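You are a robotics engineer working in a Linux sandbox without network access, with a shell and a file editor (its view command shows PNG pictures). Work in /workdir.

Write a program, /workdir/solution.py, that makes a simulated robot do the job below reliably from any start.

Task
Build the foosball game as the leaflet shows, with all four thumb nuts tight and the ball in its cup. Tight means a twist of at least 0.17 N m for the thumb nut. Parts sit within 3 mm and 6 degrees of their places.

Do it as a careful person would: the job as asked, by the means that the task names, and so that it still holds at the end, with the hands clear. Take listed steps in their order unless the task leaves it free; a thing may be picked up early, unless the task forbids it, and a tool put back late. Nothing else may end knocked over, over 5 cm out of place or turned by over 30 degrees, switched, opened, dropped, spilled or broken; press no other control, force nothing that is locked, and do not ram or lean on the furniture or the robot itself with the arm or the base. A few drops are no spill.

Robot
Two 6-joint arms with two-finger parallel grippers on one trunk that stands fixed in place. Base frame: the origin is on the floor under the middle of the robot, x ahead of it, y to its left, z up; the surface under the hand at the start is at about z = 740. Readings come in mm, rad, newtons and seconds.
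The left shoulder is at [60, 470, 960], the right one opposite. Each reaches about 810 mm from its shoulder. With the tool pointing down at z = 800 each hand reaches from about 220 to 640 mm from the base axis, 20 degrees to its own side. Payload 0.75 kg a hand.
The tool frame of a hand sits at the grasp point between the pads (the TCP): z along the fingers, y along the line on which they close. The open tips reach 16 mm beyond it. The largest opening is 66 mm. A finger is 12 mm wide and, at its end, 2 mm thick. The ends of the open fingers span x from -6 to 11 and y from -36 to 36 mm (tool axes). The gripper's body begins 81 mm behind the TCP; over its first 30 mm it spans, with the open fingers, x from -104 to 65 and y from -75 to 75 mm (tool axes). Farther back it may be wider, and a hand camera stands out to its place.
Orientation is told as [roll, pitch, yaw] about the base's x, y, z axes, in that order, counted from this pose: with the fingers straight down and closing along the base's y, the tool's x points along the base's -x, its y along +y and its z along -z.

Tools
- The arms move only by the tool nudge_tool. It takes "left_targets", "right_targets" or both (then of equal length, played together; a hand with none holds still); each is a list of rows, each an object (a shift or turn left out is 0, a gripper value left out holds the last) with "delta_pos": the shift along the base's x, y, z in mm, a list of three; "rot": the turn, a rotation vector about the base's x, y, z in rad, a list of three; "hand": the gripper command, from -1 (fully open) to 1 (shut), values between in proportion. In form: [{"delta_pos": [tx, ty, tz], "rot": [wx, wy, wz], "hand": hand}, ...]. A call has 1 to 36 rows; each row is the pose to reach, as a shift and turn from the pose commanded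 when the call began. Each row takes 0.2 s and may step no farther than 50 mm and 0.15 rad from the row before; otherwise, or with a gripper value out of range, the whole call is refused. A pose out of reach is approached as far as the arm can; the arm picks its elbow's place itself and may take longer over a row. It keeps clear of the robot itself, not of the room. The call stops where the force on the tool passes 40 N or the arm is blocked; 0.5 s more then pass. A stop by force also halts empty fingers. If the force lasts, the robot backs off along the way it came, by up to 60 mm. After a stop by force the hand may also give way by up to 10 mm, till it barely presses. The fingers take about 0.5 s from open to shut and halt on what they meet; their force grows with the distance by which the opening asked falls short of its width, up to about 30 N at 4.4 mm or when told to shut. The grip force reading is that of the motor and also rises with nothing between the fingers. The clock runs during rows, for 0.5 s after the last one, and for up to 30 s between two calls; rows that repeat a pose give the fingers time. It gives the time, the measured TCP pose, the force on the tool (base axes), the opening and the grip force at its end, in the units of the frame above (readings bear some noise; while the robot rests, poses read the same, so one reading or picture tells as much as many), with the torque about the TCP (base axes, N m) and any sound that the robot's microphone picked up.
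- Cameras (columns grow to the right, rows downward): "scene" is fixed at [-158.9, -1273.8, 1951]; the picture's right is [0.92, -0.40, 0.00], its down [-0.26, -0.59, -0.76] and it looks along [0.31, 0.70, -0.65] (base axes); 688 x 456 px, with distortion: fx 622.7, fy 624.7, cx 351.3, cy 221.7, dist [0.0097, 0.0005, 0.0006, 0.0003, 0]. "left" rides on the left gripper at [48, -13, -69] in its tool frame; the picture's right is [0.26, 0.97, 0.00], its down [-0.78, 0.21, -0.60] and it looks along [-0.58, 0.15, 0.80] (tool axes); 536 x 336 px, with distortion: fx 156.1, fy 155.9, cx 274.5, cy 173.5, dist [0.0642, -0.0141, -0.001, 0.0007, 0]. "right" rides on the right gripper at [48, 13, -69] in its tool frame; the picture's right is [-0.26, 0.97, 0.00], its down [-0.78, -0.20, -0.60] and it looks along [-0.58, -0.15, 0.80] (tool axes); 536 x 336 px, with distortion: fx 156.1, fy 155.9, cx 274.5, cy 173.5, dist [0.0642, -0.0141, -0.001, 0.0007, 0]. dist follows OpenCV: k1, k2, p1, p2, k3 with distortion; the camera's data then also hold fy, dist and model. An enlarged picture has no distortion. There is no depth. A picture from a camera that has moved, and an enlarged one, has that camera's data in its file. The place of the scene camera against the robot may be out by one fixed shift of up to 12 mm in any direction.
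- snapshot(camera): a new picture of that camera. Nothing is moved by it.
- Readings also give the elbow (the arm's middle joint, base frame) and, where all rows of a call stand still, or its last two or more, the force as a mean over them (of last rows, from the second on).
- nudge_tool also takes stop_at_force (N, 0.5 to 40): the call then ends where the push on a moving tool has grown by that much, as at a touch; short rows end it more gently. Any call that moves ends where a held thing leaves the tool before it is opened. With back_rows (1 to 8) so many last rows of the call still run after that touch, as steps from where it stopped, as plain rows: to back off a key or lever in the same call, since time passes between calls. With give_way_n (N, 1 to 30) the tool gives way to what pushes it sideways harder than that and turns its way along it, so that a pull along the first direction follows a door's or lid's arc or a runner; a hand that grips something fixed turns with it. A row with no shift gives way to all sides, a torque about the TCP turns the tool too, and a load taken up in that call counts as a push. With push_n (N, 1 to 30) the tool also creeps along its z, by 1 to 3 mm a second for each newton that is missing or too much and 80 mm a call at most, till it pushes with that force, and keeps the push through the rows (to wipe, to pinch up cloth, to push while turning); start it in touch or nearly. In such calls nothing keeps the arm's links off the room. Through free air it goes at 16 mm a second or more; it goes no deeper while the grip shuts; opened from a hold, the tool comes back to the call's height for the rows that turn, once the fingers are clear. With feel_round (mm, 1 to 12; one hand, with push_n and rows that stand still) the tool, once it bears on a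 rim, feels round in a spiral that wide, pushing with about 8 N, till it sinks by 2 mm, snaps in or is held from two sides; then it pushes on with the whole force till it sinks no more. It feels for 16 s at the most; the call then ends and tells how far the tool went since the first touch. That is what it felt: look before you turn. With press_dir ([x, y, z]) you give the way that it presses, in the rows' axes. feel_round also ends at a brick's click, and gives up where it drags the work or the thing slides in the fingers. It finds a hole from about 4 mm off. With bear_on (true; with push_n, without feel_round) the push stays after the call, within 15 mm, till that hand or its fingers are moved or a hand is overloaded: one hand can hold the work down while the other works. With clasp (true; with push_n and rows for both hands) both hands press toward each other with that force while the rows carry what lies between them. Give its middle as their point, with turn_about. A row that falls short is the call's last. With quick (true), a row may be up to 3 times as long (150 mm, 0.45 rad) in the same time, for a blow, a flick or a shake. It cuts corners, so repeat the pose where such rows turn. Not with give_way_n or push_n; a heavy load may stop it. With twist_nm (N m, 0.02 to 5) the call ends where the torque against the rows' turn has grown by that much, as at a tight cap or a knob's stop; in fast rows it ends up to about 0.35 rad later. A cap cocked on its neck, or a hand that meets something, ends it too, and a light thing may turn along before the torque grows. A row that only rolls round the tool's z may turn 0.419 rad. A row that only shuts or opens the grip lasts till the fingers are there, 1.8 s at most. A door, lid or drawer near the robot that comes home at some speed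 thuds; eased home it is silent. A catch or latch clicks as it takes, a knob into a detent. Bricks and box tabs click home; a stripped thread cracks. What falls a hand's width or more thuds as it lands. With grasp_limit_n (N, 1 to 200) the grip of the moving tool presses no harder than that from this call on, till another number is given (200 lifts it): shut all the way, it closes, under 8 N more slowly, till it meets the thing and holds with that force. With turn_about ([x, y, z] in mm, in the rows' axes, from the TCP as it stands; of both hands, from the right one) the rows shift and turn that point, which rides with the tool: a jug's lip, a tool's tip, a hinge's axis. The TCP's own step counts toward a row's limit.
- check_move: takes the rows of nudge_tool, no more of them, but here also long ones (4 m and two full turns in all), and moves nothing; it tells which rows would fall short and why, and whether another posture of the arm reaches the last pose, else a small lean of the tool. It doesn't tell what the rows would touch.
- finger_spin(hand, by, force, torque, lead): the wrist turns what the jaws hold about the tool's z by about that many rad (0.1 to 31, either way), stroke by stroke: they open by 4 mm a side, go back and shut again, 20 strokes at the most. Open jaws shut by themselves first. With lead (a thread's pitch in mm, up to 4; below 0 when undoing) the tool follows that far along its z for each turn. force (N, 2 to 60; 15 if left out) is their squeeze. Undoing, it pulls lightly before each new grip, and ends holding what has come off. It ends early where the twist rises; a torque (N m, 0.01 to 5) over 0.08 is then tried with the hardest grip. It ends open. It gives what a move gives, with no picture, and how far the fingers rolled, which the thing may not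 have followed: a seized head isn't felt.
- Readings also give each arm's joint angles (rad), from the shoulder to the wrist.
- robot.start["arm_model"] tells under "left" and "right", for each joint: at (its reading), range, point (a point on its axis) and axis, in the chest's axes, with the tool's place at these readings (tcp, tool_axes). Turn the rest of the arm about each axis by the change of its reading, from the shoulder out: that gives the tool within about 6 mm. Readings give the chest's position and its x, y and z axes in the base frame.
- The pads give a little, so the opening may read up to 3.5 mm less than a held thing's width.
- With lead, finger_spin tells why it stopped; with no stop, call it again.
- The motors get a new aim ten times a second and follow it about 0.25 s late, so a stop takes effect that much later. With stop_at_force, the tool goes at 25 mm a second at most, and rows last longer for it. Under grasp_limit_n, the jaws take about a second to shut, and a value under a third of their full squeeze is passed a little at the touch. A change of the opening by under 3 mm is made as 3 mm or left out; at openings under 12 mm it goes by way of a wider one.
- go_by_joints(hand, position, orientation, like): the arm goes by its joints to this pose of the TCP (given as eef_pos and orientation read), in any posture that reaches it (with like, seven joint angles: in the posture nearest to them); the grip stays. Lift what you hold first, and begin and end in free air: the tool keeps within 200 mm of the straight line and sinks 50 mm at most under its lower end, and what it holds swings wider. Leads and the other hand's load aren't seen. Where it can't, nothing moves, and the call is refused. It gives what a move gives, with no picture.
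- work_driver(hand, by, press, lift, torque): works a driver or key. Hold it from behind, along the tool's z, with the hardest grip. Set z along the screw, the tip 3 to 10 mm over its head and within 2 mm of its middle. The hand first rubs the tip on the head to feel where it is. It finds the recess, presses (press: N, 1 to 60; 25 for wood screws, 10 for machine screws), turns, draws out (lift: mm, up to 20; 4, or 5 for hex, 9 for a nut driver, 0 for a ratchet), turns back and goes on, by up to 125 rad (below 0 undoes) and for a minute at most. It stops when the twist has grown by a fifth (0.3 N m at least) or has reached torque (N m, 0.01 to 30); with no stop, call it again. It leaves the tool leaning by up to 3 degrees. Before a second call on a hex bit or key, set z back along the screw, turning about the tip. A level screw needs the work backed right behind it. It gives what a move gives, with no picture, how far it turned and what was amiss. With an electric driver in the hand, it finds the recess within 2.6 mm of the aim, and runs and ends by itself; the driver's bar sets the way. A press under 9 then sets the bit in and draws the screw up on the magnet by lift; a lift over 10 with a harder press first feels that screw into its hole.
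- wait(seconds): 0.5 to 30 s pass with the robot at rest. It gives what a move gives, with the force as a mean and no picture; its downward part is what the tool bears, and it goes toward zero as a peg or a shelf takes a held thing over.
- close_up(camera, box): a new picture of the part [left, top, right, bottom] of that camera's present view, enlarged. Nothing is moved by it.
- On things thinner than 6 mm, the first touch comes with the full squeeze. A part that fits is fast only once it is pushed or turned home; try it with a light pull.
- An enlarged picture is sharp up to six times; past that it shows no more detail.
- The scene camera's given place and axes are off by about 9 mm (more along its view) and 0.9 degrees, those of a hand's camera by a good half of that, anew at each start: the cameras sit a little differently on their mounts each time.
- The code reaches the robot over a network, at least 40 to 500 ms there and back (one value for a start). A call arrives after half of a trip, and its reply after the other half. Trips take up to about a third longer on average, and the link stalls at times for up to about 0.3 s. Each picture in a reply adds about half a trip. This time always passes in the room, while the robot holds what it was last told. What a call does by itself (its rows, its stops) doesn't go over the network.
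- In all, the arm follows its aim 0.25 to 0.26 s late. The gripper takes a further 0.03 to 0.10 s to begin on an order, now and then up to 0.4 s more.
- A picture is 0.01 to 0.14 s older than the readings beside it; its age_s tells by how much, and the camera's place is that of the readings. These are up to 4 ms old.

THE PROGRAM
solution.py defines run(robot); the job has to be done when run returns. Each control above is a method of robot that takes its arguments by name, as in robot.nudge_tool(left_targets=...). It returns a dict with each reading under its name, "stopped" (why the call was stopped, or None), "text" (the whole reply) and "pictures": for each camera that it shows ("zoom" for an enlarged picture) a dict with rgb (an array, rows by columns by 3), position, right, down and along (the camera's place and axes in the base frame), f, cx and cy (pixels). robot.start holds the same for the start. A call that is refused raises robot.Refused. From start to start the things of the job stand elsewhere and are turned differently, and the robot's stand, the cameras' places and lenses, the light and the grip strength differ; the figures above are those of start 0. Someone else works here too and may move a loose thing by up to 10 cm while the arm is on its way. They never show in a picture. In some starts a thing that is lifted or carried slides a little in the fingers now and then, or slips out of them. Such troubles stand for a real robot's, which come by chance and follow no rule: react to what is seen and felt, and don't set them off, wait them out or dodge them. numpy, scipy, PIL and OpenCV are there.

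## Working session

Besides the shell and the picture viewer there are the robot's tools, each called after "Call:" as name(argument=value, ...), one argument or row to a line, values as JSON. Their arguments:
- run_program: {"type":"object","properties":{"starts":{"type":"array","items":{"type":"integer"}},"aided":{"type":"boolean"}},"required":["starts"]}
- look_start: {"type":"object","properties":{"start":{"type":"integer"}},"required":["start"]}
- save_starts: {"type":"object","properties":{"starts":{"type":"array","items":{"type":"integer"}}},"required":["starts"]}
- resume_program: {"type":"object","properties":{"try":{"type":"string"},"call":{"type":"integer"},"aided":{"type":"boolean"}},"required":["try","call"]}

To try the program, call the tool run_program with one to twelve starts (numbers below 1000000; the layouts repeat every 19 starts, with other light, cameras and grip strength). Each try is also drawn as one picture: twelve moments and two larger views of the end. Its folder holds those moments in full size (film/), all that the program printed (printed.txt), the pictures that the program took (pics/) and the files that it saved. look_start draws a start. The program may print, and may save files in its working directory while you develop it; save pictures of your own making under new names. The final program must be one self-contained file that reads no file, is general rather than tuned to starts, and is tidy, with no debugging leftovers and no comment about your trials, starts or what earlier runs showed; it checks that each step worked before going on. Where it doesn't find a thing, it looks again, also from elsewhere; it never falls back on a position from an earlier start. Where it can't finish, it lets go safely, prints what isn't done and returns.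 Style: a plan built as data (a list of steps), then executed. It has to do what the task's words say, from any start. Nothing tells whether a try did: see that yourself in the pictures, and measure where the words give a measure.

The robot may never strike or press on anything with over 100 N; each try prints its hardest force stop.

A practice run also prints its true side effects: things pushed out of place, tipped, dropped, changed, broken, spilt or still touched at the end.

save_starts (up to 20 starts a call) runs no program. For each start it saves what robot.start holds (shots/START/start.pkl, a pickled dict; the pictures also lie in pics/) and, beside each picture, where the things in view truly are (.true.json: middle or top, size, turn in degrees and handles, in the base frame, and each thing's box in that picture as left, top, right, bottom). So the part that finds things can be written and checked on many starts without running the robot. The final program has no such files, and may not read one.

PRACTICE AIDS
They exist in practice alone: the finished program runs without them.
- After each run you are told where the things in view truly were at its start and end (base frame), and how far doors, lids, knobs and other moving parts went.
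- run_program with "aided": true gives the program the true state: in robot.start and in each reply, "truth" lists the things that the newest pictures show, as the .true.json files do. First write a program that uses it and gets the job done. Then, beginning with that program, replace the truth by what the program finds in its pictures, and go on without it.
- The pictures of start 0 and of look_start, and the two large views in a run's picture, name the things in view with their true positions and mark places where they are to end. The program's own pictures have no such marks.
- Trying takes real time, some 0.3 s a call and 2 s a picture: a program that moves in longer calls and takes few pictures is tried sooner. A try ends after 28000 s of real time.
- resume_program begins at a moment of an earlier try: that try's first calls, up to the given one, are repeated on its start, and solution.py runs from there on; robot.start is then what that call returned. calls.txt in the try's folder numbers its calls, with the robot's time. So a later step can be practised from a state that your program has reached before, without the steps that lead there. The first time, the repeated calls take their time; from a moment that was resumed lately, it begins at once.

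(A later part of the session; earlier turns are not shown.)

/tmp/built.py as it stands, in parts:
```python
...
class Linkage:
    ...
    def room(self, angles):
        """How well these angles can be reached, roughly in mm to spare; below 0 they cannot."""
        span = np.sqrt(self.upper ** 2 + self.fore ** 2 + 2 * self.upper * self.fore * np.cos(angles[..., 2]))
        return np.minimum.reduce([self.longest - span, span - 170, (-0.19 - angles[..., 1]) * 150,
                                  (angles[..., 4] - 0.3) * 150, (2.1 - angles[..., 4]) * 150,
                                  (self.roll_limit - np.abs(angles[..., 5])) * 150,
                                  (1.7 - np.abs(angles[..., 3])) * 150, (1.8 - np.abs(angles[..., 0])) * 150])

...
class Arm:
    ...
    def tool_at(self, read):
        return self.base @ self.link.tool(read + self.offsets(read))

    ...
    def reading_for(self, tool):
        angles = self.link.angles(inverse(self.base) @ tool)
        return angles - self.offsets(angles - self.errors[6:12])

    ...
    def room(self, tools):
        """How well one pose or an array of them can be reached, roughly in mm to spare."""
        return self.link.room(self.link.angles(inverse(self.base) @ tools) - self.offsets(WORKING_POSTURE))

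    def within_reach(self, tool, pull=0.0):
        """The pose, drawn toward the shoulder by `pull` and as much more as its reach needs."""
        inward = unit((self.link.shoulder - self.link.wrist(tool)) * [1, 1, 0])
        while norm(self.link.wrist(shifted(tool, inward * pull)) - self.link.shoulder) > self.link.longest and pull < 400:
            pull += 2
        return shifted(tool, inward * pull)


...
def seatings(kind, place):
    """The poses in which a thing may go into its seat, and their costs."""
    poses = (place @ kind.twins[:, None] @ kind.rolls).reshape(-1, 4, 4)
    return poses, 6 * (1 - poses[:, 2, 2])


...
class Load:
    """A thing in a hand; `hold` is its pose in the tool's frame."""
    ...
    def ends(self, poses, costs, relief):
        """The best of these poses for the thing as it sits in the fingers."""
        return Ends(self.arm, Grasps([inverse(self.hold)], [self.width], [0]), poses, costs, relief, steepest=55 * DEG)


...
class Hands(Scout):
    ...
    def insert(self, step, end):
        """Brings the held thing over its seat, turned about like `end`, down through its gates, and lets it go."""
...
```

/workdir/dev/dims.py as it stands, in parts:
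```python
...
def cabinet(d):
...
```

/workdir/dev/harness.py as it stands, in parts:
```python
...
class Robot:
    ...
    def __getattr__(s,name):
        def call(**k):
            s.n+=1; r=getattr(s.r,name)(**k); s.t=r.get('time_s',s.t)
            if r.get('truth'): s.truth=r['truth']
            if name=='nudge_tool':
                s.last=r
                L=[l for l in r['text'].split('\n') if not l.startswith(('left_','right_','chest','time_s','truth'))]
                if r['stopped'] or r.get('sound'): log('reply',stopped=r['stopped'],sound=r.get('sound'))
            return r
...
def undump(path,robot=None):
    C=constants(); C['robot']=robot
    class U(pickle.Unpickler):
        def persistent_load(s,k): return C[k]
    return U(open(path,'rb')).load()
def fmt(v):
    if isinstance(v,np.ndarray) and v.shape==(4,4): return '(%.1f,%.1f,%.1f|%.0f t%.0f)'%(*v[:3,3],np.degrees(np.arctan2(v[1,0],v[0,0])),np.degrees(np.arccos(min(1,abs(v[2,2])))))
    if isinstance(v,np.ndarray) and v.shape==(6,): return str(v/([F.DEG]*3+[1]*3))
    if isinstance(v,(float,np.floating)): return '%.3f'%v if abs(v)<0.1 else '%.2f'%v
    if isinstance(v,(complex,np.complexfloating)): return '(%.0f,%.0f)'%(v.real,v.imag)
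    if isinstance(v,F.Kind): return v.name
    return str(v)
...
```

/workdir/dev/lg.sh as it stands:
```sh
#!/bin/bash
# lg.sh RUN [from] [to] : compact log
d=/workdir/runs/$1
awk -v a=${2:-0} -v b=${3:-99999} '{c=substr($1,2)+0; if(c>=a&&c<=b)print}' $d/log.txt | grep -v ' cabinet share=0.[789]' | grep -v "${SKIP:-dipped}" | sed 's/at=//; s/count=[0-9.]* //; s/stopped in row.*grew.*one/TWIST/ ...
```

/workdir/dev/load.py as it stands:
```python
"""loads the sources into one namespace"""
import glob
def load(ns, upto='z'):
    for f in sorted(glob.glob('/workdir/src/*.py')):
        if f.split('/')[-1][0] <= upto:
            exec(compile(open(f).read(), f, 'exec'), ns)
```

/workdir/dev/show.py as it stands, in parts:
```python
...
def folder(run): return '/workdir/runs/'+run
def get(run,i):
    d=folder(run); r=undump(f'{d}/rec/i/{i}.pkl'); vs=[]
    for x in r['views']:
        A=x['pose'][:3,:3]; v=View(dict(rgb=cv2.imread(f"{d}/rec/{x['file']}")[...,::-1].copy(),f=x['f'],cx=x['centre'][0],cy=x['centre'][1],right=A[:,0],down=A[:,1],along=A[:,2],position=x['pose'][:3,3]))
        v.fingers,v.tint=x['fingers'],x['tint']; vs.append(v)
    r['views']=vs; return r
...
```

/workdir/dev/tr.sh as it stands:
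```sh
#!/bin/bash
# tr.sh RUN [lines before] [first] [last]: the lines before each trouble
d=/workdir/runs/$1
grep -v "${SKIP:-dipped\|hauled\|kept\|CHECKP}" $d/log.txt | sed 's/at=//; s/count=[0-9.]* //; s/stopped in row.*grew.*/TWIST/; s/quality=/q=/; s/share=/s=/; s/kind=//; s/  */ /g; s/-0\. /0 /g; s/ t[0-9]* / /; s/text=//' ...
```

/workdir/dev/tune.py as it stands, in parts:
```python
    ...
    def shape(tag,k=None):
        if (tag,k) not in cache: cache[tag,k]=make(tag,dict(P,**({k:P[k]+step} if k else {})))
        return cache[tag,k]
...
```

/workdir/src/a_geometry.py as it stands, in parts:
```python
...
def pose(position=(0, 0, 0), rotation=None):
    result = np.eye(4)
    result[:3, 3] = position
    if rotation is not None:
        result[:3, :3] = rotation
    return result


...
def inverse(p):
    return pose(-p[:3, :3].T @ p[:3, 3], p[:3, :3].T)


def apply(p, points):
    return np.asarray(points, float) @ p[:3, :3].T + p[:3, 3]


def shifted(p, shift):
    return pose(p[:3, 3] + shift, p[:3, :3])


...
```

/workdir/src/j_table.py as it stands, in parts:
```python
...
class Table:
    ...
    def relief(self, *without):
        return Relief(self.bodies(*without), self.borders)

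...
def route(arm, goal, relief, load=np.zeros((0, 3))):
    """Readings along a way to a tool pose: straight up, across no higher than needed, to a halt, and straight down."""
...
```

```bash
cd /workdir; W=190 SKIP='hauled\|kept' dev/lg.sh 049_start35 270 345 | grep -v 'refound\|thumb' | cut -c1-170 | head -50; sed -n 258,300p runs/049_start35/calls.txt | tr '\n' ';' | sed 's/nudge_tool/n/g'; cat runs/049_start35/printed.txt | head -20
```

```text
c270 t460 dipped miss=[ 1.43 -1.69 -0.92 12.45 -1.08 19.48] joints=[-0.83 -1.22 -0.98 -0.77 0.18 0.2 ] side=[1, 1, 1, -1, -1, 1] bias=[ 0.87 2.12 -0.78 0.83 0.82 -0.31]
c270 t460 dip aim=[0.02 0.03 0. ] tried=[-0.52 14.06 -0.01] height=22.13
c270 t460 trouble text=the goal would not go in
c274 t468 #86 goal s=0.30 weakest=0.32 (374.7,-63.3,744.8|-179 t5)
c274 t468 #87 goal s=0.52 weakest=0.53 (377.2,-40.6,759.6|180 t24)
c276 t471 dipped miss=[ 12.8 -0.92 2.65 -13.61 0.32 8.37] joints=[ 0.04 -11.88 17.27 7.4 -16.76 3.19] side=[1, 1, 1, 1, -1, 1] bias=[ 0.84 3. -0.95 -3. 3. -2.17]
c285 t483 series total=53.09 series=[]
c288 t500 reviewed goal s=0.89 shows=True
c295 t521 #92 goal s=0.000 weakest=0.000 (396.5,-21.7,743.5|177 t1)
c295 t521 #93 mesh side=-1 mesh=0.000 (396.5,-21.7,743.5|177 t1)
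c298 t523 #94 goal s=0.000 weakest=0.000 (396.5,-21.7,743.5|177 t1)
c298 t523 #95 mesh side=1 mesh=0.000 (396.5,-21.7,743.5|177 t1)
c298 t523 leg arm=left cost=1.41 last=True start=(406.6,-22.6,795.9|177 t9) end=(431.5,32.5,817.3|88 t9)
c305 t536 #96 goal s=0.81 weakest=0.76 (398.0,-21.8,739.8|-3 t0)
c308 t540 dipped miss=[ 0.41 0.52 0.11 -0.57 1.62 -4.45] joints=[ 0.11 0.49 -0.16 -0.24 0.29 0.08] side=[1, 1, 1, 1, -1, 1] bias=[ 0.08 -0.47 0.39 -0.04 -0.34 0.05]
c308 t540 close in miss=[1.48 1.69 4.27]
c310 t543 shut opening=53.10 miss=[ 0.17 0.09 -0.1 0.16 1.23 2.69]
c313 t544 #97 goal s=0.78 weakest=0.78 (400.1,-22.2,771.5|-2 t0)
c316 t550 #98 goal s=0.77 weakest=0.77 (432.2,42.2,842.9|-92 t1)
c319 t551 #100 goal s=0.77 weakest=0.76 (433.0,41.6,833.6|-93 t1)
c321 t554 dipped miss=[-0.25 -0.06 -0.23 -0.22 -0.5 0.48] joints=[ 0. -0.14 0.19 -0.17 -0.25 0.3 ] side=[1, 1, 1, 1, -1, 1] bias=[ 0.09 -0.28 -0.06 -0.23 0.12 0.14]
c321 t554 dip aim=[0. 0. 0.] tried=[ 0.75 -0.09 0 ] height=2.94
c322 t556 peck height=-4.12 offset=[ 0.46 0.27 0 ]
c324 t556 #102 goal s=0.77 weakest=0.75 (432.5,42.5,816.5|-93 t0)
c324 t556 seen height=-4.86 offset=[ 0.22 -0.09 0 ]
c328 t562 dipped miss=[ 0.07 0.3 -0.14 -0.24 -0.5 -0.99] joints=[ 0.01 0.34 -0.47 -0.19 0.4 0.16] side=[1, 1, 1, 1, -1, 1] bias=[ 0.09 -0.22 -0.13 -0.16 0.22 0.02]
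c328 t562 dip aim=[0. 0. 0.] tried=[ 0.46 -0.49 0 ] height=1.52
c329 t564 peck height=-3.97 offset=[ 0.15 0.43 0 ]
c331 t564 #104 goal s=0.77 weakest=0.77 (433.3,42.4,769.9|-93 t0)
c331 t564 seen height=-3.26 offset=[ 0.33 0.62 0 ]
c341 t574 #108 goal s=0.79 weakest=0.72 (432.5,42.4,764.3|-93 t1)
c341 t574 seated miss=[[-0.4, 0.5, -0.4], [-0.4, 0.4, -1.0]]
c341 t574 CHECKPOINT done=2 cpu=105
c341 t574 series total=50.24 series=[]
c343 t586 reviewed goal s=0.89 shows=True
c343 t586 reviewed goal s=0.83 shows=True
258 442.8 s close_up;259 445.3 s n;260 446.7 s n;261 446.8 s close_up;262 446.9 s close_up;263 448.5 s n;264 449.9 s n;265 451.3 s n;266 453.1 s n;267 454.9 s n;268 456.7 s n;269 458.5 s n;270 460.3 s n;271 461.9 s n;272 467.8 s n;273 467.9 s close_up;274 468.0 s close_up;275 469.4 s n;276 471.2 s n;277 473.9 s n;278 474.9 s n;279 475.7 s n;280 477.3 s n;281 478.3 s n;282 479.2 s n;283 480.8 s n;284 483.1 s n;285 483.1 s close_up;286 495.7 s n;287 499.5 s n;288 499.5 s close_up;289 505.8 s n;290 505.8 s close_up;291 507.9 s n;292 507.9 s close_up;293 518.0 s n;294 521.4 s n;295 521.5 s close_up;296 522.4 s n;297 523.2 s n;298 523.4 s close_up;299 526.1 s n;300 527.7 s n;goal at the blue end: the goal would not go in
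rail on the cup's side: the rail is not where it was
rail on the cup's side: the rail is not as it was
rail on the cup's side: the rail is not as it was
rail on the cup's side: the right arm was stopped: row 6 (right hand): the force on the tool passed its limit 
left: []
done 15
calls 1659 t 2550 cpu 367
```

```bash
cd /workdir; cat > solution.py <<'E'
import sys; sys.path.insert(0,'/workdir/dev')
import harness
def run(robot):
    print('\n'.join(l for l in robot.start['text'].split('\n') if not l.startswith(('left_','chest')))[:2500])
    print([k for k in robot.start if not k.startswith(('left','right'))])
E
cat dev/res.sh dev/stub.py
```

```text
#!/bin/bash
# res.sh RUN CALL [max troubles]: solution.py resumes from a checkpoint
cat > /workdir/solution.py <<X
import sys; sys.path.insert(0,'/workdir/dev')
import harness as H, builtins
H.F.print=lambda t: builtins.print(t.replace('; the commanded pose is now the measured one','').replace('stopped in row','row')[:110])
def hook(tag,x):
    if tag=='trouble':
        hook.n=getattr(hook,'n',0)+1
        if hook.n>=${3:-6}: raise H.Stop()
    if tag=='checkpoint' and len(x.done)>=${4:-99}: raise H.Stop()
def run(robot): H.main(robot,resume=('$1',$2),hook=hook)
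X
import sys; sys.path.insert(0,'/workdir/dev')
import harness as H, builtins
H.F.print=lambda t: builtins.print(t.replace('; the commanded pose is now the measured one','').replace('stopped in row','row')[:110])
def hook(tag,x):
    if tag=='trouble':
        hook.n=getattr(hook,'n',0)+1
        if hook.n>=12: raise H.Stop()
def run(robot): H.main(robot,hook=hook)
```

Call:
resume_program(
  try="049_start35",
  call=272,
)

```text
start 35: the program ran to its end; ended at 468 s after 0 calls; force stops 0; side effects: mg goal1 is still touched; picture: runs/051_start35/film.png
truly, at the start (base frame, mm): foosball cabinet middle [566.0, 140.0, 791.0], turned -90.0 degrees; red keeper rod middle [559.0, 558.0, 787.0], turned -96.0 degrees; blue forward rod middle [599.0, 500.0, 787.0], turned 84.0 degrees; red forward rod middle [547.0, 453.0, 787.0], turned -96.0 degrees; blue keeper rod middle [587.0, 395.0, 787.0], turned 84.0 degrees; side rail middle [577.0, -92.0, 762.0], turned -5.0 degrees; goal middle [546.0, -187.0, 773.0], turned -95.0 degrees; red score bar middle [607.0, -226.0, 760.0], turned -5.0 degrees; side rail middle [573.0, -136.0, 762.0], turned -5.0 degrees; goal middle [522.0, -296.0, 771.0], turned -176.0 degrees; blue score bar middle [686.0, -275.0, 760.0], turned -47.0 degrees; yellow ball middle [535.0, -226.0, 757.0], turned 95.0 degrees; thumb nut middle [466.0, -173.0, 756.0], turned -46.0 degrees; thumb nut middle [435.0, -235.0, 756.0], turned -95.0 degrees; thumb nut middle [408.0, -292.0, 748.0], turned 54.0 degrees; thumb nut middle [480.0, -239.0, 756.0], turned -95.0 degrees
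truly, at the end (base frame, mm): foosball cabinet middle [420.0, 176.0, 791.0], turned -92.0 degrees; red keeper rod middle [559.0, 558.0, 787.0], turned -96.0 degrees; blue forward rod middle [599.0, 500.0, 787.0], turned 84.0 degrees; red forward rod middle [547.0, 453.0, 787.0], turned -96.0 degrees; blue keeper rod middle [587.0, 395.0, 787.0], turned 84.0 degrees; side rail middle [577.0, -92.0, 762.0], turned -5.0 degrees; goal middle [439.0, 328.0, 789.0], turned 88.0 degrees; red score bar middle [607.0, -226.0, 760.0], turned -5.0 degrees; side rail middle [573.0, -136.0, 762.0], turned -5.0 degrees; goal middle [378.0, -53.0, 784.0], turned 180.0 degrees; blue score bar middle [686.0, -275.0, 760.0], turned -47.0 degrees; yellow ball middle [535.0, -226.0, 757.0], turned 95.0 degrees; thumb nut middle [466.0, -173.0, 756.0], turned -46.0 degrees; thumb nut middle [435.0, -235.0, 756.0], turned -95.0 degrees; thumb nut middle [408.0, -292.0, 748.0], turned 54.0 degrees; thumb nut middle [480.0, -239.0, 756.0], turned -95.0 degrees
time_s: 467.8
right_eef_pos: [376.1, -60.2, 797.5]
right_orientation: [0.058, 0.368, 1.625]
right_ft_force: [2.1, 2.0, 4.4]
right_moment: [-0.25, 0.05, 0.01]
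right_opening: 31.2
right_grip_force: 30.5
right_joint angles: [0.979, 1.051, 0.0, 0.768, -0.171, 1.655, -0.621]
right_elbow: [221.8, -228.9, 1056.8]
right joints allow a turn about the tool's z of: [3.665, -2.443]
['stopped', 'text', 'time_s', 'chest position', 'chest axes', 'pictures', 'arm_model']
```

```bash
cd /workdir; cat > solution.py <<'E'
import sys; sys.path.insert(0,'/workdir/dev')
import harness, numpy as np
def show(tag,r):
    print(tag,r['stopped'],r['right_eef_pos'],r['right_orientation'],r['right_joint angles'],[k for k in r if not k.startswith(('left','right','chest')) and k not in ('stopped','text','time_s','pictures')],[l for l in r['text'].split('\n') if not l.startswith(('left','right_','right j','chest','time_s'))])
def run(robot):
    show('start',robot.start)
    def go(tag,d,w=(0,0,0),n=10): show(tag,robot.nudge_tool(right_targets=[{'delta_pos':(np.array(d)*(k+1)/n).tolist(),'rot':(np.array(w)*(k+1)/n).tolist()} for k in range(n)]))
    go('out300',(300,0,0)); go('out10',(10,0,0),n=2); go('out100',(100,0,0)); go('back',(-410,0,0))
    go('roll',(0,0,0),(0,0,3),n=21); go('roll',(0,0,0),(0,0,1),n=10); go('rollback',(0,0,0),(0,0,-3),n=21); go('rollback',(0,0,0),(0,0,-1),n=10)
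    go('pitch',(0,0,0),(0,1.2,0),n=10); go('pitchback',(0,0,0),(0,-1.2,0),n=10)
E
```

```text
(no output)
```

Call:
run_program(
  starts=[0],
)

```text
start 0: the program ran to its end; ended at 27 s after 10 calls; force stops 0; side effects: none; picture: runs/052_start0/film.png
truly, at the start (base frame, mm): foosball cabinet middle [446.0, -6.0, 791.0], turned -179.0 degrees; red keeper rod middle [369.0, 383.0, 787.0], turned -90.0 degrees; blue forward rod middle [403.0, 444.0, 771.0], turned -79.0 degrees; red forward rod middle [369.0, 278.0, 787.0], turned -90.0 degrees; blue keeper rod middle [415.0, 225.0, 787.0], turned 90.0 degrees; side rail middle [468.0, -196.0, 746.0], turned 1.0 degrees; goal middle [378.0, -340.0, 773.0], turned -90.0 degrees; red score bar middle [442.0, -373.0, 760.0], turned 0.0 degrees; side rail middle [400.0, -287.0, 762.0], turned 0.0 degrees; goal middle [378.0, -406.0, 773.0], turned -90.0 degrees; blue score bar middle [488.0, -373.0, 760.0], turned 0.0 degrees; yellow ball middle [535.0, -370.0, 758.0], turned -90.0 degrees; thumb nut middle [308.0, -450.0, 750.0], turned -9.0 degrees; thumb nut middle [272.0, -398.0, 756.0], turned -90.0 degrees; thumb nut middle [317.0, -342.0, 756.0], turned -90.0 degrees; thumb nut middle [543.0, -448.0, 751.0], turned 123.0 degrees
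truly, at the end (base frame, mm): foosball cabinet middle [446.0, -6.0, 791.0], turned -179.0 degrees; red keeper rod middle [369.0, 383.0, 787.0], turned -90.0 degrees; blue forward rod middle [403.0, 444.0, 771.0], turned -79.0 degrees; red forward rod middle [369.0, 278.0, 787.0], turned -90.0 degrees; blue keeper rod middle [415.0, 225.0, 787.0], turned 90.0 degrees; side rail middle [468.0, -196.0, 746.0], turned 1.0 degrees; goal middle [378.0, -340.0, 773.0], turned -90.0 degrees; red score bar middle [442.0, -373.0, 760.0], turned 0.0 degrees; side rail middle [400.0, -287.0, 762.0], turned 0.0 degrees; goal middle [378.0, -406.0, 773.0], turned -90.0 degrees; blue score bar middle [488.0, -373.0, 760.0], turned 0.0 degrees; yellow ball middle [535.0, -370.0, 758.0], turned -90.0 degrees; thumb nut middle [308.0, -450.0, 750.0], turned -9.0 degrees; thumb nut middle [272.0, -398.0, 756.0], turned -90.0 degrees; thumb nut middle [317.0, -342.0, 756.0], turned -90.0 degrees; thumb nut middle [543.0, -448.0, 751.0], turned 123.0 degrees
start None [322.7, -370.4, 1031.8] [-0.002, 0.009, 0.0] [0.361, -0.246, 0.0, 1.93, 0.002, 1.468, 0.36] ['arm_model'] []
out300 None [591.4, -368.5, 1027.4] [0.0, 0.014, 0.002] [0.188, 0.899, 0.0, 0.234, 0.002, 2.023, 0.187] [] ['right hand out of reach, approached as far as the arm can: row 10 (row 10: the arm is stretched; short by 31.0 mm and 0.0 rad)']
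out10 None [591.4, -368.5, 1027.4] [0.0, 0.014, 0.002] [0.188, 0.899, 0.0, 0.234, 0.002, 2.023, 0.187] [] ['right hand out of reach, approached as far as the arm can: row 1 (row 1: the arm is stretched; short by 5.0 mm and 0.0 rad)']
out100 None [592.2, -368.4, 1027.1] [0.0, 0.011, 0.002] [0.188, 0.915, 0.0, 0.206, 0.002, 2.033, 0.187] [] ['right hand out of reach, approached as far as the arm can: row 1 (row 1: the arm is stretched; short by 10.0 mm and 0.0 rad)']
back None [184.0, -369.5, 1032.2] [0.0, 0.0, 0.0] [0.681, -0.672, 0.0, 2.243, 0.0, 1.573, 0.681] [] []
roll None [181.1, -371.9, 1032.0] [0.012, -0.012, 2.993] [0.681, -0.674, 0.0, 2.244, 0.0, 1.588, -2.314] [] []
roll None [179.8, -369.3, 1031.4] [0.007, -0.019, -2.525] [0.703, -0.668, 0.0, 2.244, -0.005, 1.587, -3.054] [] ['right hand out of reach, approached as far as the arm can: row 9 (row 9: joint 6 at its end (1 is at the shoulder); short by 2.0 mm and 0.14 rad)']
rollback None [180.4, -368.9, 1032.7] [0.009, 0.009, 0.771] [0.688, -0.675, 0.0, 2.243, 0.009, 1.583, -0.084] [] []
rollback None [180.6, -368.7, 1033.3] [-0.002, 0.0, -0.234] [0.698, -0.681, 0.0, 2.243, 0.0, 1.58, 0.932] [] []
pitch None [181.0, -370.0, 1033.0] [-0.534, 1.127, -0.581] [0.314, 0.014, 0.0, 2.089, 0.361, 2.182, 0.571] [] []
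pitchback None [181.5, -368.2, 1034.0] [0.0, 0.012, -0.232] [0.684, -0.672, 0.0, 2.238, 0.01, 1.583, 0.916] [] []
```

```bash
cd /workdir; W=190 SKIP='hauled\|kept\|reviewed' dev/lg.sh 049_start40 1530 1660 | cut -c1-165 | head -70; grep -h reply runs/049_start40/log.txt | grep -v 'torque\|grew' | cut -c1-400; python3 dev/show.py 049_start40 421,423 0.75
```

```text
c1531 t3034 #407 blue score bar s=0.77 weakest=0.65 (503.1,-56.0,822.8|-128 t1)
c1531 t3034 seated miss=[[-0.9, -0.7, 0.9], [-0.9, -0.2, 0.7]]
c1531 t3034 CHECKPOINT done=14 cpu=314
c1531 t3034 series total=5.28 series=[]
c1538 t3056 leg arm=right cost=2.19 last=True start=(534.9,-313.7,768.7|169 t8) end=(332.6,-46.3,825.8|-128 t9)
c1542 t3063 #410 ball s=0.78 weakest=0.76 (533.7,-314.2,756.0|-12 t3)
c1545 t3069 dipped miss=[ 0.26 -0.24 -0.02 0.27 0.79 1.42] joints=[ 0.01 -0.24 0.16 0.17 -0.24 -0.04] side=[-1, 1, -1, -1, -1, 1] bias=[-0.1 -0.28 0.39 0.27 -0.41 0.
c1545 t3069 close in miss=[-0.35 0.84 -1.42]
c1547 t3073 shut opening=17.70 miss=[-0.29 -0.45 1.22 1.77 -0.48 -1.38]
c1550 t3075 #411 ball s=0.84 weakest=0.84 (533.2,-315.9,780.1|169 t4)
c1551 t3080 reply stopped=stopped in row 15 (right hand): the arm was blocked (hand on something outside); the commanded pose is now the measured one sound=None
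c1551 t3080 trouble text=the right arm was stopped: stopped in row 15 (right hand): the arm was blocked (hand on something outside); the commanded pose is now the me
c1555 t3089 #412 ball s=0.89 weakest=0.90 (571.6,-343.3,770.2|-37 t0)
c1557 t3094 dipped miss=[-0.03 0.01 0.41 -1.18 2.88 -1.85] joints=[ 0.34 0.1 0.19 -0.03 -0.27 -0.09] side=[1, 1, 1, 1, -1, -1] bias=[-0.51 0.19 -1.07 0.18 0.65 0.06]
c1566 t3109 #413 cabinet s=0.081 (390.4,38.9,740.0|-34 t0)
c1568 t3113 #414 spot q=0.000
c1570 t3122 #415 spot q=0.47 (356.1,139.0,740.5|-32 t1)
c1572 t3126 series total=21.35 series=[]
c1578 t3139 leg arm=right cost=1.96 last=True start=(575.8,-348.5,760.9|-38 t18) end=(303.6,56.7,825.8|-122 t18)
c1583 t3154 #419 ball s=0.92 weakest=0.92 (575.6,-346.2,747.9|-39 t0)
c1586 t3160 dipped miss=[ 0.28 -0.15 -0.17 -0.83 0.27 -1.1 ] joints=[-0.06 -0.32 0.89 0.29 -0.74 -0.15] side=[1, 1, 1, 1, -1, -1] bias=[-0.92 0.61 -1.74 0.59 1.09 0.
c1586 t3160 close in miss=[-0.46 0.23 1.3 ]
c1588 t3163 shut opening=16.30 miss=[ 0.33 -0.26 -0.1 0.8 0.97 0.57]
c1591 t3165 #420 ball s=0.82 weakest=0.85 (576.7,-344.3,776.7|-39 t0)
c1594 t3173 #421 ball s=0.80 weakest=0.75 (305.8,63.4,843.6|-122 t0)
c1594 t3173 #422 cabinet s=0.69 (357.1,141.0,740.4|-32 t0)
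c1597 t3176 #423 ball s=0.88 weakest=0.89 (305.4,63.2,844.4|-122 t0)
c1599 t3182 dipped miss=[ 3.35 -1.52 0.06 6.22 14.28 26.59] joints=[ 0.02 -1.11 -2.49 -0.02 -0.08 -0.04] side=[1, 1, 1, 1, -1, 1] bias=[-0.91 0.16 0.71 -0.07 -0.85 0
c1599 t3182 dip aim=[0. 0. 0.] tried=[-15.97 -2.28 0. ] height=29.02
c1600 t3184 dipped miss=[ 3.45 -1.58 -0.06 6.33 13.28 26.59] joints=[-0.01 -1.35 -2. -0.1 -0.43 0.11] side=[1, 1, 1, 1, -1, 1] bias=[-0.92 0.44 1.33 -0.06 -0.83 0.48
c1600 t3184 dip aim=[0. 0. 0.] tried=[-15.21 -1.67 0 ] height=29.01
c1601 t3187 dipped miss=[ 3.2 -1.43 0.12 5.93 12.09 26.68] joints=[-0.06 -1.47 -1.89 0.06 -0.17 -0.21] side=[1, 1, 1, 1, -1, 1] bias=[-0.92 0.78 1.83 -0.04 -0.72 0.4
c1601 t3187 dip aim=[0. 0. 0.] tried=[-13.93 -1.37 0. ] height=29.11
c1602 t3189 reply stopped=stopped in row 5 (right hand): the force on the tool passed its limit at 44 N (the readings are from after the stop); the commanded pose is
c1602 t3189 trouble text=the right arm was stopped: stopped in row 5 (right hand): the force on the tool passed its limit at 44 N (the readings are from after the st
c1606 t3196 #425 ball s=0.84 weakest=0.81 (283.2,-40.7,754.4|-123 t2)
c1608 t3201 dipped miss=[-0.08 -0.3 -1.03 6.53 -4.8 0.36] joints=[-0.78 -0.23 0.41 -0.9 -0.17 0.97] side=[1, 1, 1, -1, -1, 1] bias=[-0.42 0.1 0.39 0.26 0.04 0.01]
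c1617 t3219 series total=21.86 series=[]
c1623 t3235 leg arm=left cost=1.03 last=True start=(279.6,-37.6,762.7|73 t8) end=(302.3,54.0,821.5|58 t9)
c1628 t3252 #429 ball s=0.79 weakest=0.79 (280.4,-35.6,754.4|-122 t1)
c1631 t3258 dipped miss=[ 0.36 -0.05 -0.21 1.12 1.49 -4.11] joints=[ 0.09 0.41 0.02 0.22 -0.14 0.22] side=[1, 1, 1, 1, -1, 1] bias=[ 0.24 -0.15 -0.57 -0.08 0.75 -0.0
c1631 t3258 close in miss=[1.29 0.63 4.29]
c1633 t3261 shut opening=16.30 miss=[ 0.17 -0.29 -0.21 1.14 -1.21 3.87]
c1636 t3263 #430 ball s=0.92 weakest=0.93 (283.3,-39.6,785.9|-107 t1)
c1639 t3268 #431 ball s=0.95 weakest=0.91 (302.9,57.3,838.2|-121 t0)
c1642 t3271 #433 ball s=0.92 weakest=0.86 (303.8,56.4,827.5|-122 t0)
c1644 t3277 dipped miss=[-0.11 -0.2 0.17 0.29 -0.34 -0.87] joints=[-0.04 0.06 0.08 0.15 -0.29 -0.32] side=[1, 1, 1, 1, -1, -1] bias=[ 0.17 -0.19 -0.53 -0.1 0.9 0 ]
c1644 t3277 dip aim=[0. 0. 0.] tried=[0.13 0.47 0. ] height=1.64
c1655 t3297 #437 ball s=0.73 weakest=0.68 (304.1,58.0,806.5|-122 t0)
c1655 t3297 seated miss=[[0.1, -1.1, -0.5], [0.1, -1.1, -0.5]]
c1655 t3297 CHECKPOINT done=15 cpu=327
c1659 t3309 #439 red keeper rod s=0.77 weakest=0.77 (267.1,196.2,813.7|58 t10)
c1659 t3309 creep creep=[-0.22 0.04 0.04]
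c1551 t3080 reply stopped=stopped in row 15 (right hand): the arm was blocked (hand on something outside); the commanded pose is now the measured one sound=None
c1602 t3189 reply stopped=stopped in row 5 (right hand): the force on the tool passed its limit at 44 N (the readings are from after the stop); the commanded pose is now the measured one sound=None
```

View /tmp/m.png

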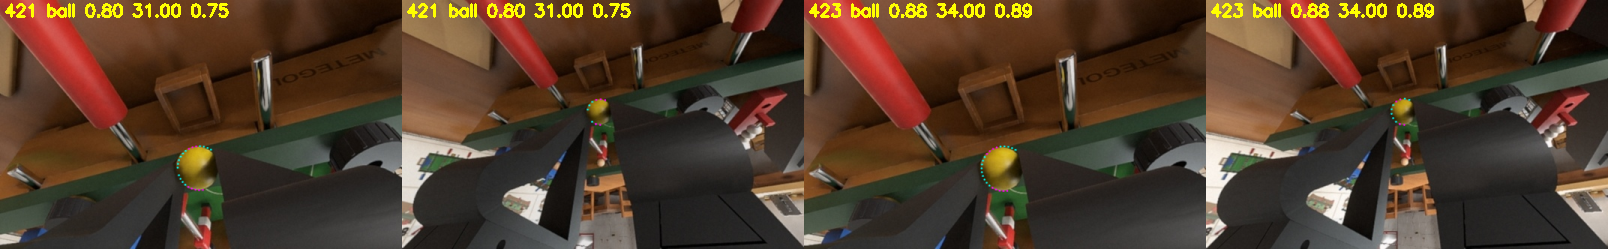

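```bash
cd /workdir; python3 - <<'E'
import sys; sys.argv=['x']; exec(open('/workdir/dev/show.py').read().split("if __name__")[0])
run='049_start40'; b=undump(folder(run)+'/ck1531.pkl'); T=b.table; T.borders=NO_BORDERS; a=b.arms[1]
v=get(run,411)['views'][0]; a.read=a.reading_for(v.pose@inverse(a.mount)); print(fmt(a.tool),a.read,fmt(T.cabinet.pose))
ball=[t for t in T.loose if t.kind is BALL][0]; ball.pose=get(run,411)['bodies'][0][1]
load=Load(a,ball,18); step=PLAN[-1]
poses,costs=seatings(BALL,T.cabinet.pose@step.release); ends=load.ends(poses,costs,T.relief(ball))
for k in range(1):
    over=shifted(ends.pose[k],EZ*23)@inverse(load.hold); print(fmt(over),a.room(over))
    P=route(a,a.within_reach(over),T.relief(ball),apply(load.hold,BALL.bulk))
    for i,r in enumerate(P): t=a.tool_at(r); print(i+1,fmt(t),r,'gap %.0f'%T.relief(ball).gap(apply(t,BULK),8))
E
grep -n 'cabinet' runs/049_start40/log.txt | awk '{c=substr($1,index($1,":c")+2)+0; if(c>1520&&c<1575)print}' | cut -c1-140; ls runs/049_start40/film; sed -n 1548,1556p runs/049_start40/calls.txt
```

```text
(534.4,-315.4,789.4|170 t8) [ 0.37 -0.7   1.3  -0.16  0.9   0.61] (392.3,30.5,740.0|-38 t0)
(331.6,-45.8,846.4|-127 t10) 92.41194623238543
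1 (534.4,-315.4,809.4|170 t8) [ 0.37 -0.74  1.3  -0.16  0.94  0.6 ] gap 43
2 (534.4,-315.4,829.4|170 t8) [ 0.37 -0.77  1.28 -0.15  0.99  0.59] gap 63
3 (534.4,-315.4,849.4|170 t8) [ 0.37 -0.8   1.27 -0.15  1.04  0.58] gap 83
4 (534.4,-315.4,869.4|170 t8) [ 0.37 -0.83  1.24 -0.14  1.09  0.57] gap 103
5 (534.4,-315.4,889.4|170 t8) [ 0.37 -0.86  1.22 -0.14  1.14  0.57] gap 123
6 (521.7,-279.4,889.2|177 t8) [ 0.44 -0.86  1.22 -0.13  1.13  0.51] gap 122
7 (506.2,-244.5,889.1|-176 t8) [ 0.51 -0.87  1.23 -0.12  1.12  0.46] gap 114
8 (488.1,-210.9,889.0|-169 t8) [ 0.58 -0.87  1.24 -0.1   1.1   0.4 ] gap 118
9 (467.5,-178.7,889.0|-162 t8) [ 0.65 -0.87  1.24 -0.09  1.09  0.35] gap 83
10 (444.6,-148.2,889.0|-155 t8) [ 0.73 -0.88  1.25 -0.08  1.08  0.29] gap 37
11 (419.3,-119.4,889.0|-148 t9) [ 0.8  -0.88  1.26 -0.07  1.07  0.24] gap 21
12 (392.0,-92.7,889.1|-141 t9) [ 0.87 -0.88  1.26 -0.06  1.05  0.19] gap 37
13 (362.7,-68.1,889.2|-134 t9) [ 0.94 -0.89  1.27 -0.04  1.04  0.13] gap 23
14 (345.8,-55.5,889.3|-130 t9) [ 0.98 -0.89  1.27 -0.04  1.03  0.1 ] gap 38
15 (336.4,-49.0,889.4|-128 t10) [ 1.   -0.89  1.27 -0.03  1.03  0.09] gap 39
16 (331.6,-45.8,889.4|-127 t10) [ 1.01 -0.89  1.28 -0.03  1.03  0.08] gap 39
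17 (331.6,-45.8,889.4|-127 t10) [ 1.01 -0.89  1.28 -0.03  1.03  0.08] gap 39
18 (331.6,-45.8,867.9|-127 t10) [ 1.01 -0.86  1.3  -0.03  0.97  0.08] gap 17
19 (331.6,-45.8,846.4|-127 t10) [ 1.01 -0.83  1.33 -0.04  0.92  0.08] gap -4
1267:c1527 t3021 #405 cabinet share=0.91 count=241.90 at=(393.3,30.1,740.2|-38 t0)
1268:c1531 t3034 #406 cabinet share=0.86 count=119.60 at=(392.3,30.5,739.7|-38 t0)
1273:c1533 t3041 #408 cabinet share=0.94 count=165.90 at=(392.6,30.5,738.8|-38 t0)
1295:c1566 t3109 #413 cabinet share=0.081 count=141.52 at=(390.4,38.9,740.0|-34 t0)
1298:c1572 t3126 #416 cabinet share=0.84 count=135.70 at=(356.1,140.6,739.9|-32 t0)
1300:c1574 t3129 #417 cabinet share=0.83 count=140.50 at=(356.2,140.9,740.5|-32 t0)
00_0s.png
01_58s.png
02_186s.png
03_294s.png
04_563s.png
05_869s.png
06_1191s.png
07_1480s.png
08_2021s.png
09_2485s.png
10_3219s.png
11_3535s.png
1548 3074.8 s nudge_tool
1549 3075.3 s close_up
1550 3076.0 s close_up
1551 3080.2 s nudge_tool
1552 3082.2 s nudge_tool
1553 3088.8 s nudge_tool
1554 3089.3 s close_up
1555 3090.1 s close_up
1556 3091.8 s nudge_tool
```

```bash
cd /workdir; for k in 36 41 43 49; do echo "=== $k"; grep -n 'trouble\| cabinet \|spot\|pull\|pin \|reply' runs/049_start$k/log.txt | grep -v grew | grep -B4 -A4 'cabinet is not where' | sed 's/count=[0-9.]* //; s/share=/s=/; s/^[0-9]*://' | cut -c1-130; done
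```

```text
=== 36
c707 t1381 pull pin=6 shift=[-12.99  -7.5    0.  ] gone=[-17.87 -13.56   0.11] opening=4.80 to=(436.3,66.2,740.0|88 t0)
c708 t1381 #207 cabinet s=0.59 at=(436.1,66.2,740.2|88 t0)
c713 t1390 pull pin=6 shift=[12.99  7.5   0.  ] gone=[ 9.58  1.02 -0.13] opening=4.80 to=(441.6,68.7,740.0|86 t0)
c714 t1390 #208 cabinet s=0.20 at=(445.3,79.1,741.6|87 t0)
c714 t1390 trouble text=the cabinet is not where it was
c719 t1398 #209 cabinet s=0.66 at=(449.2,87.3,739.8|85 t0)
c723 t1413 #210 cabinet s=0.81 at=(450.0,86.5,739.9|85 t0)
c728 t1422 pin opening=4.80
c732 t1427 pull pin=5 shift=[-15.   -25.98   0.  ] gone=[-16.24 -24.73  -0.43] opening=4.80 to=(436.5,60.7,740.0|84 t0)
=== 41
c273 t443 #71 cabinet s=0.62 at=(467.1,-17.6,739.1|-47 t0)
c278 t449 pin opening=4.80
c285 t456 pull pin=7 shift=[-25.98 -15.     0.  ] gone=[-24.56 -16.74   0.12] opening=4.80 to=(449.7,-23.3,740.0|-53 t0)
c286 t456 #72 cabinet s=0.34 at=(451.0,-21.6,739.6|-53 t0)
c286 t456 trouble text=the cabinet is not where it was
c291 t465 #73 cabinet s=0.83 at=(452.4,-20.8,739.3|-53 t0)
c294 t473 #74 cabinet s=0.82 at=(451.6,-20.9,740.1|-53 t0)
c299 t480 pin opening=4.80
c304 t484 pull pin=6 shift=[-30.   0.   0.] gone=[-30.27  -1.84   0.09] opening=5.00 to=(434.9,-18.4,740.0|-58 t0)
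=== 43
c499 t859 #178 cabinet s=0.71 at=(445.8,92.6,738.5|-171 t0)
c504 t867 pin opening=5.20
c508 t871 pull pin=1 shift=[15.   25.98  0.  ] gone=[11.58 22.81 -0.26] opening=5.20 to=(452.4,108.9,740.0|-166 t0)
c509 t871 #179 cabinet s=0.39 at=(453.8,105.3,739.0|-166 t0)
c509 t871 trouble text=the cabinet is not where it was
c514 t881 #180 cabinet s=0.74 at=(452.5,103.6,739.1|-166 t0)
c517 t891 #181 cabinet s=0.67 at=(452.7,105.5,738.3|-166 t0)
c523 t901 pin opening=5.20
c525 t903 pull pin=3 shift=[  7.5  -12.99   0.  ] gone=[  6.58 -12.44  -0.01] opening=5.20 to=(455.8,94.8,740.0|-164 t0)
--
c561 t950 pull pin=3 shift=[30.  0.  0.] gone=[34.74  3.3  -0.22] opening=5.20 to=(470.5,104.8,740.0|-154 t0)
c562 t950 #186 cabinet s=0.46 at=(468.4,105.9,738.8|-153 t0)
c567 t958 pull pin=3 shift=[30.  0.  0.] gone=[31.96  1.74  0.2 ] opening=5.20 to=(490.5,109.6,740.0|-147 t0)
c568 t958 #187 cabinet s=0.33 at=(491.7,112.6,738.3|-144 t1)
c568 t958 trouble text=the cabinet is not where it was
c573 t968 #188 cabinet s=0.77 at=(491.3,110.2,738.7|-145 t0)
c576 t976 #189 cabinet s=0.68 at=(490.5,111.2,739.4|-145 t0)
c582 t985 pin opening=4.90
c586 t990 pull pin=4 shift=[-25.98  15.     0.  ] gone=[-24.52  17.37  -0.85] opening=4.90 to=(478.0,120.1,740.0|-139 t0)
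=== 49
c186 t341 #55 cabinet s=0.81 at=(404.5,111.5,739.8|163 t0)
c192 t351 pin opening=4.80
c196 t355 pull pin=5 shift=[-25.98 -15.     0.  ] gone=[-25.42 -16.03   0.13] opening=4.80 to=(387.3,106.3,740.0|157 t0)
c197 t355 #56 cabinet s=0.34 at=(387.5,105.7,739.9|157 t0)
c197 t355 trouble text=the cabinet is not where it was
c202 t367 #57 cabinet s=0.84 at=(387.8,105.6,739.5|157 t0)
c205 t380 #58 cabinet s=0.80 at=(386.9,105.9,739.7|157 t0)
c211 t390 pin opening=4.80
c213 t392 pull pin=4 shift=[-15.   0.   0.] gone=[-11.01   2.01   0.21] opening=4.80 to=(375.8,107.5,740.0|157 t0)
--
c774 t1286 pull pin=7 shift=[ -0. -30.   0.] gone=[  2.17 -27.9    0.09] opening=4.80 to=(398.2,98.3,740.0|-11 t0)
c775 t1286 #209 cabinet s=0.38 at=(399.0,98.8,740.5|-12 t0)
c778 t1291 pull pin=7 shift=[-12.99  -7.5    0.  ] gone=[-16.27 -10.23  -0.18] opening=4.80 to=(382.4,92.9,740.0|-14 t0)
c779 t1291 #210 cabinet s=0.31 at=(382.2,92.4,740.2|-13 t0)
c779 t1291 trouble text=the cabinet is not where it was
c784 t1299 #211 cabinet s=0.80 at=(382.6,93.2,739.7|-14 t0)
c787 t1308 #212 cabinet s=0.79 at=(381.9,91.9,739.4|-14 t0)
c792 t1315 pin opening=4.80
c794 t1317 pull pin=5 shift=[ 0. 15.  0.] gone=[ 3.6  13.68 -0.05] opening=4.80 to=(381.9,99.9,740.0|-16 t0)
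```

```bash
cd /workdir; for d in runs/04[1289]_*; do awk -v r=${d#runs/} '{c=substr($1,2)+0} /cabinet share/{if(!f)last=$NF" "$(NF-1); } / spot /{if(c>60)print r, $1, $5,$6,$7, "prev", last}' $d/log.txt; done | head -30; grep -h 'reply' runs/04[1289]_*/log.txt | grep -v grew | cut -d' ' -f4-22 | sed 's/row [0-9]*//; s/at [0-9]* N//' | sort | uniq -c | sort -rn | head -20; grep -l 'blocked' runs/04[1289]_*/log.txt
```

```text
041_start10 c1079 quality=0.72 at=(412.5,-24.6,736.9|-76 t0) prev t0) at=(387.7,-28.5,739.1|-77
049_start40 c1568 quality=0.000   prev t0) at=(390.4,38.9,740.0|-34
049_start40 c1570 quality=0.47 at=(356.1,139.0,740.5|-32 t1) prev t0) at=(390.4,38.9,740.0|-34
      9 stopped=stopped in  (right hand): the held thing left the tool; the commanded pose is now the measured
      3 stopped=stopped in  (right hand): the force on the tool passed its limit  (the readings
      2 stopped=stopped in  (left hand): the held thing left the tool; the commanded pose is now the measured
      1 stopped=stopped in  (right hand): the arm was blocked (hand on something outside); the commanded pose is now
runs/049_start40/log.txt
```

```bash
cd /workdir; cat > solution.py <<'E'
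import sys; sys.path.insert(0,'/workdir/dev')
import harness, cv2
def run(robot):
    print('\n'.join(l for l in robot.start['text'].split('\n') if not l.startswith(('chest',)))[:1500])
    a=robot.close_up(camera='scene',box=[250,60,560,265])['pictures']['zoom']['rgb']; b=robot.snapshot(camera='right')['pictures']['right']['rgb']
    cv2.imwrite('a.png',a[...,::-1]); cv2.imwrite('b.png',b[...,::-1])
E
for k in 37 34 38 49 43; do echo "=== $k"; W=120 dev/tr.sh 049_start$k 5 | grep -v 'pull\|pin op' ; done | grep -v 'refound thumb\|thumb nut s=' | head -70
```

```text
=== 37
c269 series total=25.84 series=[]
c271 #75 cabinet s=0.87 (387.3,-7.8,739.9|-90 t1)
c271 reviewed goal s=0.89 shows=True
c276 #77 refound goal q=0.25 (763.5,-615.8,752.8|86 t58)
c280 #79 refound goal q=0.27 (732.6,-629.4,746.9|-175 t44)
c280 trouble the goal is not where it was
--
c535 seen height=-2.54 offset=[-3.7 -0.04 -0.01]
c542 #175 cabinet s=0.81 (387.4,-7.1,740.3|-90 t0)
c546 #176 cabinet s=0.74 (388.5,-8.3,739.7|-90 t0)
c546 #177 blue keeper rod s=0.70 weakest=0.63 (394.8,-113.3,814.5|-180 t9)
c546 seated miss=[[-6.0, -0.2, 0.1], [-6.0, 0.2, 1.4]]
c546 trouble the blue keeper rod is not in its seat
--
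c604 leg arm=right cost=0.62 last=True start=(474.1,-235.5,770.1|-176 t4) end=(308.8,-31.3,837.0|-90 t0)
c609 #211 rail s=0.93 weakest=0.90 (497.1,-231.6,755.9|4 t11)
c612 close in miss=[-0.08 0.89 -0.22]
c614 shut opening=17.10 miss=[-0.02 0.28 -0.01 -1.49 -1.73 -2.76]
c617 #212 rail s=0.92 weakest=0.92 (497.3,-234.0,783.7|4 t12)
c617 trouble the rail can't be seated as it is held
--
c758 dip aim=[0. 0. 0.] tried=[-0.99 1.05 0. ] height=2.60
c759 peck height=-0.57 offset=[-2.52 -0.05 0 ]
c761 #277 cabinet s=0.88 (388.4,-7.7,739.8|-90 t0)
c761 seen height=3.54 offset=[ 0.45 -0.84 2.95]
c761 trouble the right hand is not near its aim
--
=== 34
c1208 #331 blue score bar s=0.66 weakest=0.56 (437.6,-405.1,751.5|-179 t87)
c1211 close in miss=[0.32 0.85 0.43]
c1213 shut opening=10.30 miss=[-0.37 -0.29 0.04 0.48 -1.56 0.06]
c1216 #332 blue score bar s=0.72 weakest=0.69 (436.8,-407.4,777.3|-179 t87)
c1220 #333 blue score bar s=0.67 weakest=0.59 (439.5,-408.9,774.7|-177 t33)
c1226 trouble the blue score bar does not get nearer to its seat
--
=== 38
c161 series total=36.10 series=[]
c163 #50 cabinet s=0.86 (379.8,23.7,738.8|154 t0)
c163 reviewed goal s=0.93 shows=True
c167 #52 refound goal q=0.35 (465.0,614.8,743.5|180 t15)
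c171 #54 refound goal q=0.49 (567.0,600.0,740.8|-92 t17)
c171 trouble the goal is not where it was
--
c538 reviewed blue forward rod s=0.78 shows=True
c538 reviewed rail s=0.89 shows=True
c543 #177 rail s=0.87 weakest=0.86 (467.3,-197.3,745.1|1 t4)
c543 leg arm=right cost=3.78 last=True start=(482.2,-197.7,761.1|3 t29) end=(365.9,72.7,837.4|-176 t27)
c548 #178 rail s=0.39 weakest=0.31 (459.7,-189.0,740.3|2 t3)
c548 trouble the rail is not as it was
--
=== 49
c189 close in miss=[ 1.79 -0.81 -0.81]
c190 close in miss=[ 0.48 -0.9 -0.47]
c197 #56 cabinet s=0.34 (387.5,105.7,739.9|157 t0)
c197 trouble the cabinet is not where it was
--
c523 reviewed red keeper rod s=0.76 shows=True
c523 reviewed blue keeper rod s=0.75 shows=True
c523 reviewed blue forward rod s=0.73 shows=True
c523 reviewed rail s=0.84 shows=True
c527 #170 rail s=0.77 weakest=0.72 (369.6,-126.1,755.5|7 t11)
c527 trouble no hand can bring a rail to its seat
--
c775 #209 cabinet s=0.38 (399.0,98.8,740.5|-12 t0)
c775 series total=28.15 series=[[7, 210, 1], [6, 240, 3]]
c779 #210 cabinet s=0.31 (382.2,92.4,740.2|-13 t0)
c779 trouble the cabinet is not where it was
--
=== 43
```

Call:
resume_program(
  try="049_start40",
  call=1551,
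)

```text
start 40: the program ran to its end; ended at 3082 s after 2 calls; force stops 0; side effects: mg ball is still touched; picture: runs/053_start40/film.png
truly, at the start (base frame, mm): foosball cabinet middle [456.0, 30.0, 791.0], turned 175.0 degrees; red keeper rod middle [356.0, 433.0, 787.0], turned -79.0 degrees; blue forward rod middle [411.0, 390.0, 787.0], turned 101.0 degrees; red forward rod middle [376.0, 330.0, 787.0], turned -79.0 degrees; blue keeper rod middle [431.0, 287.0, 787.0], turned 101.0 degrees; side rail middle [408.0, -173.0, 762.0], turned -6.0 degrees; goal middle [376.0, -267.0, 773.0], turned -96.0 degrees; red score bar middle [435.0, -307.0, 760.0], turned -6.0 degrees; side rail middle [403.0, -217.0, 762.0], turned -6.0 degrees; goal middle [368.0, -333.0, 773.0], turned -96.0 degrees; blue score bar middle [481.0, -312.0, 760.0], turned -6.0 degrees; yellow ball middle [528.0, -315.0, 758.0], turned -97.0 degrees; thumb nut middle [270.0, -257.0, 756.0], turned -96.0 degrees; thumb nut middle [260.0, -327.0, 756.0], turned 5.0 degrees; thumb nut middle [277.0, -390.0, 748.0], turned 0.0 degrees; thumb nut middle [308.0, -318.0, 756.0], turned -96.0 degrees
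truly, at the end (base frame, mm): foosball cabinet middle [347.0, 129.0, 791.0], turned -32.0 degrees; red keeper rod middle [255.0, 176.0, 803.0], turned -32.0 degrees; blue forward rod middle [333.0, 176.0, 803.0], turned 148.0 degrees; red forward rod middle [368.0, 100.0, 803.0], turned -33.0 degrees; blue keeper rod middle [460.0, 115.0, 803.0], turned 148.0 degrees; side rail middle [397.0, 206.0, 828.0], turned 148.0 degrees; goal middle [226.0, 222.0, 789.0], turned 148.0 degrees; red score bar middle [235.0, 216.0, 834.0], turned 148.0 degrees; side rail middle [312.0, 75.0, 828.0], turned 148.0 degrees; goal middle [483.0, 60.0, 789.0], turned -32.0 degrees; blue score bar middle [474.0, 66.0, 834.0], turned -32.0 degrees; yellow ball middle [432.0, -140.0, 885.0], turned -56.0 degrees; thumb nut middle [371.0, 36.0, 842.0], turned -174.0 degrees; thumb nut middle [253.0, 111.0, 842.0], turned -95.0 degrees; thumb nut middle [338.0, 245.0, 842.0], turned -98.0 degrees; thumb nut middle [456.0, 170.0, 842.0], turned -155.0 degrees
time_s: 3080.2
left_eef_pos: [246.3, 521.7, 1018.7]
left_orientation: [0.04, 0.033, -0.021]
left_ft_force: [1.9, 0.1, 0.5]
left_moment: [0.04, 0.04, -0.01]
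left_opening: 65.5
left_grip_force: 0.0
left_joint angles: [-0.222, -0.532, 0.0, 2.204, -0.047, 1.491, -0.239]
left_elbow: [-37.9, 448.0, 1249.0]
right_eef_pos: [439.4, -146.9, 893.0]
right_orientation: [-0.066, -0.155, 0.629]
right_ft_force: [-3.4, -10.7, -2.2]
right_moment: [0.51, 0.09, -0.01]
right_opening: 16.3
right_grip_force: 30.0
right_joint angles: [0.738, 0.475, 0.0, 1.471, -0.094, 1.052, 0.155]
right_elbow: [200.1, -342.2, 1200.1]
right joints allow a turn about the tool's z of: [2.793, -3.142]
stops so far: 1
stopped in row 15 (right hand): the arm was blocked (hand on something outside); the commanded pose is now the measured one
```

```bash
cd /workdir; ls runs/053_start40 runs/053_start40/film; python3 -c "
import cv2,numpy as np
a=cv2.imread('runs/053_start40/a.png');b=cv2.imread('runs/053_start40/b.png');b=cv2.resize(b,(int(b.shape[1]*a.shape[0]/b.shape[0]),a.shape[0]));cv2.imwrite('/tmp/m.png',np.hstack([a,b]))"
```

```text
runs/053_start40:
a.png
b.png
calls.txt
film
film.png
pics
printed.txt
solution.py

runs/053_start40/film:
00_0s.png
01_58s.png
02_186s.png
03_294s.png
04_452s.png
05_700s.png
06_1073s.png
07_1325s.png
08_1641s.png
09_2021s.png
10_2755s.png
11_3082s.png
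```

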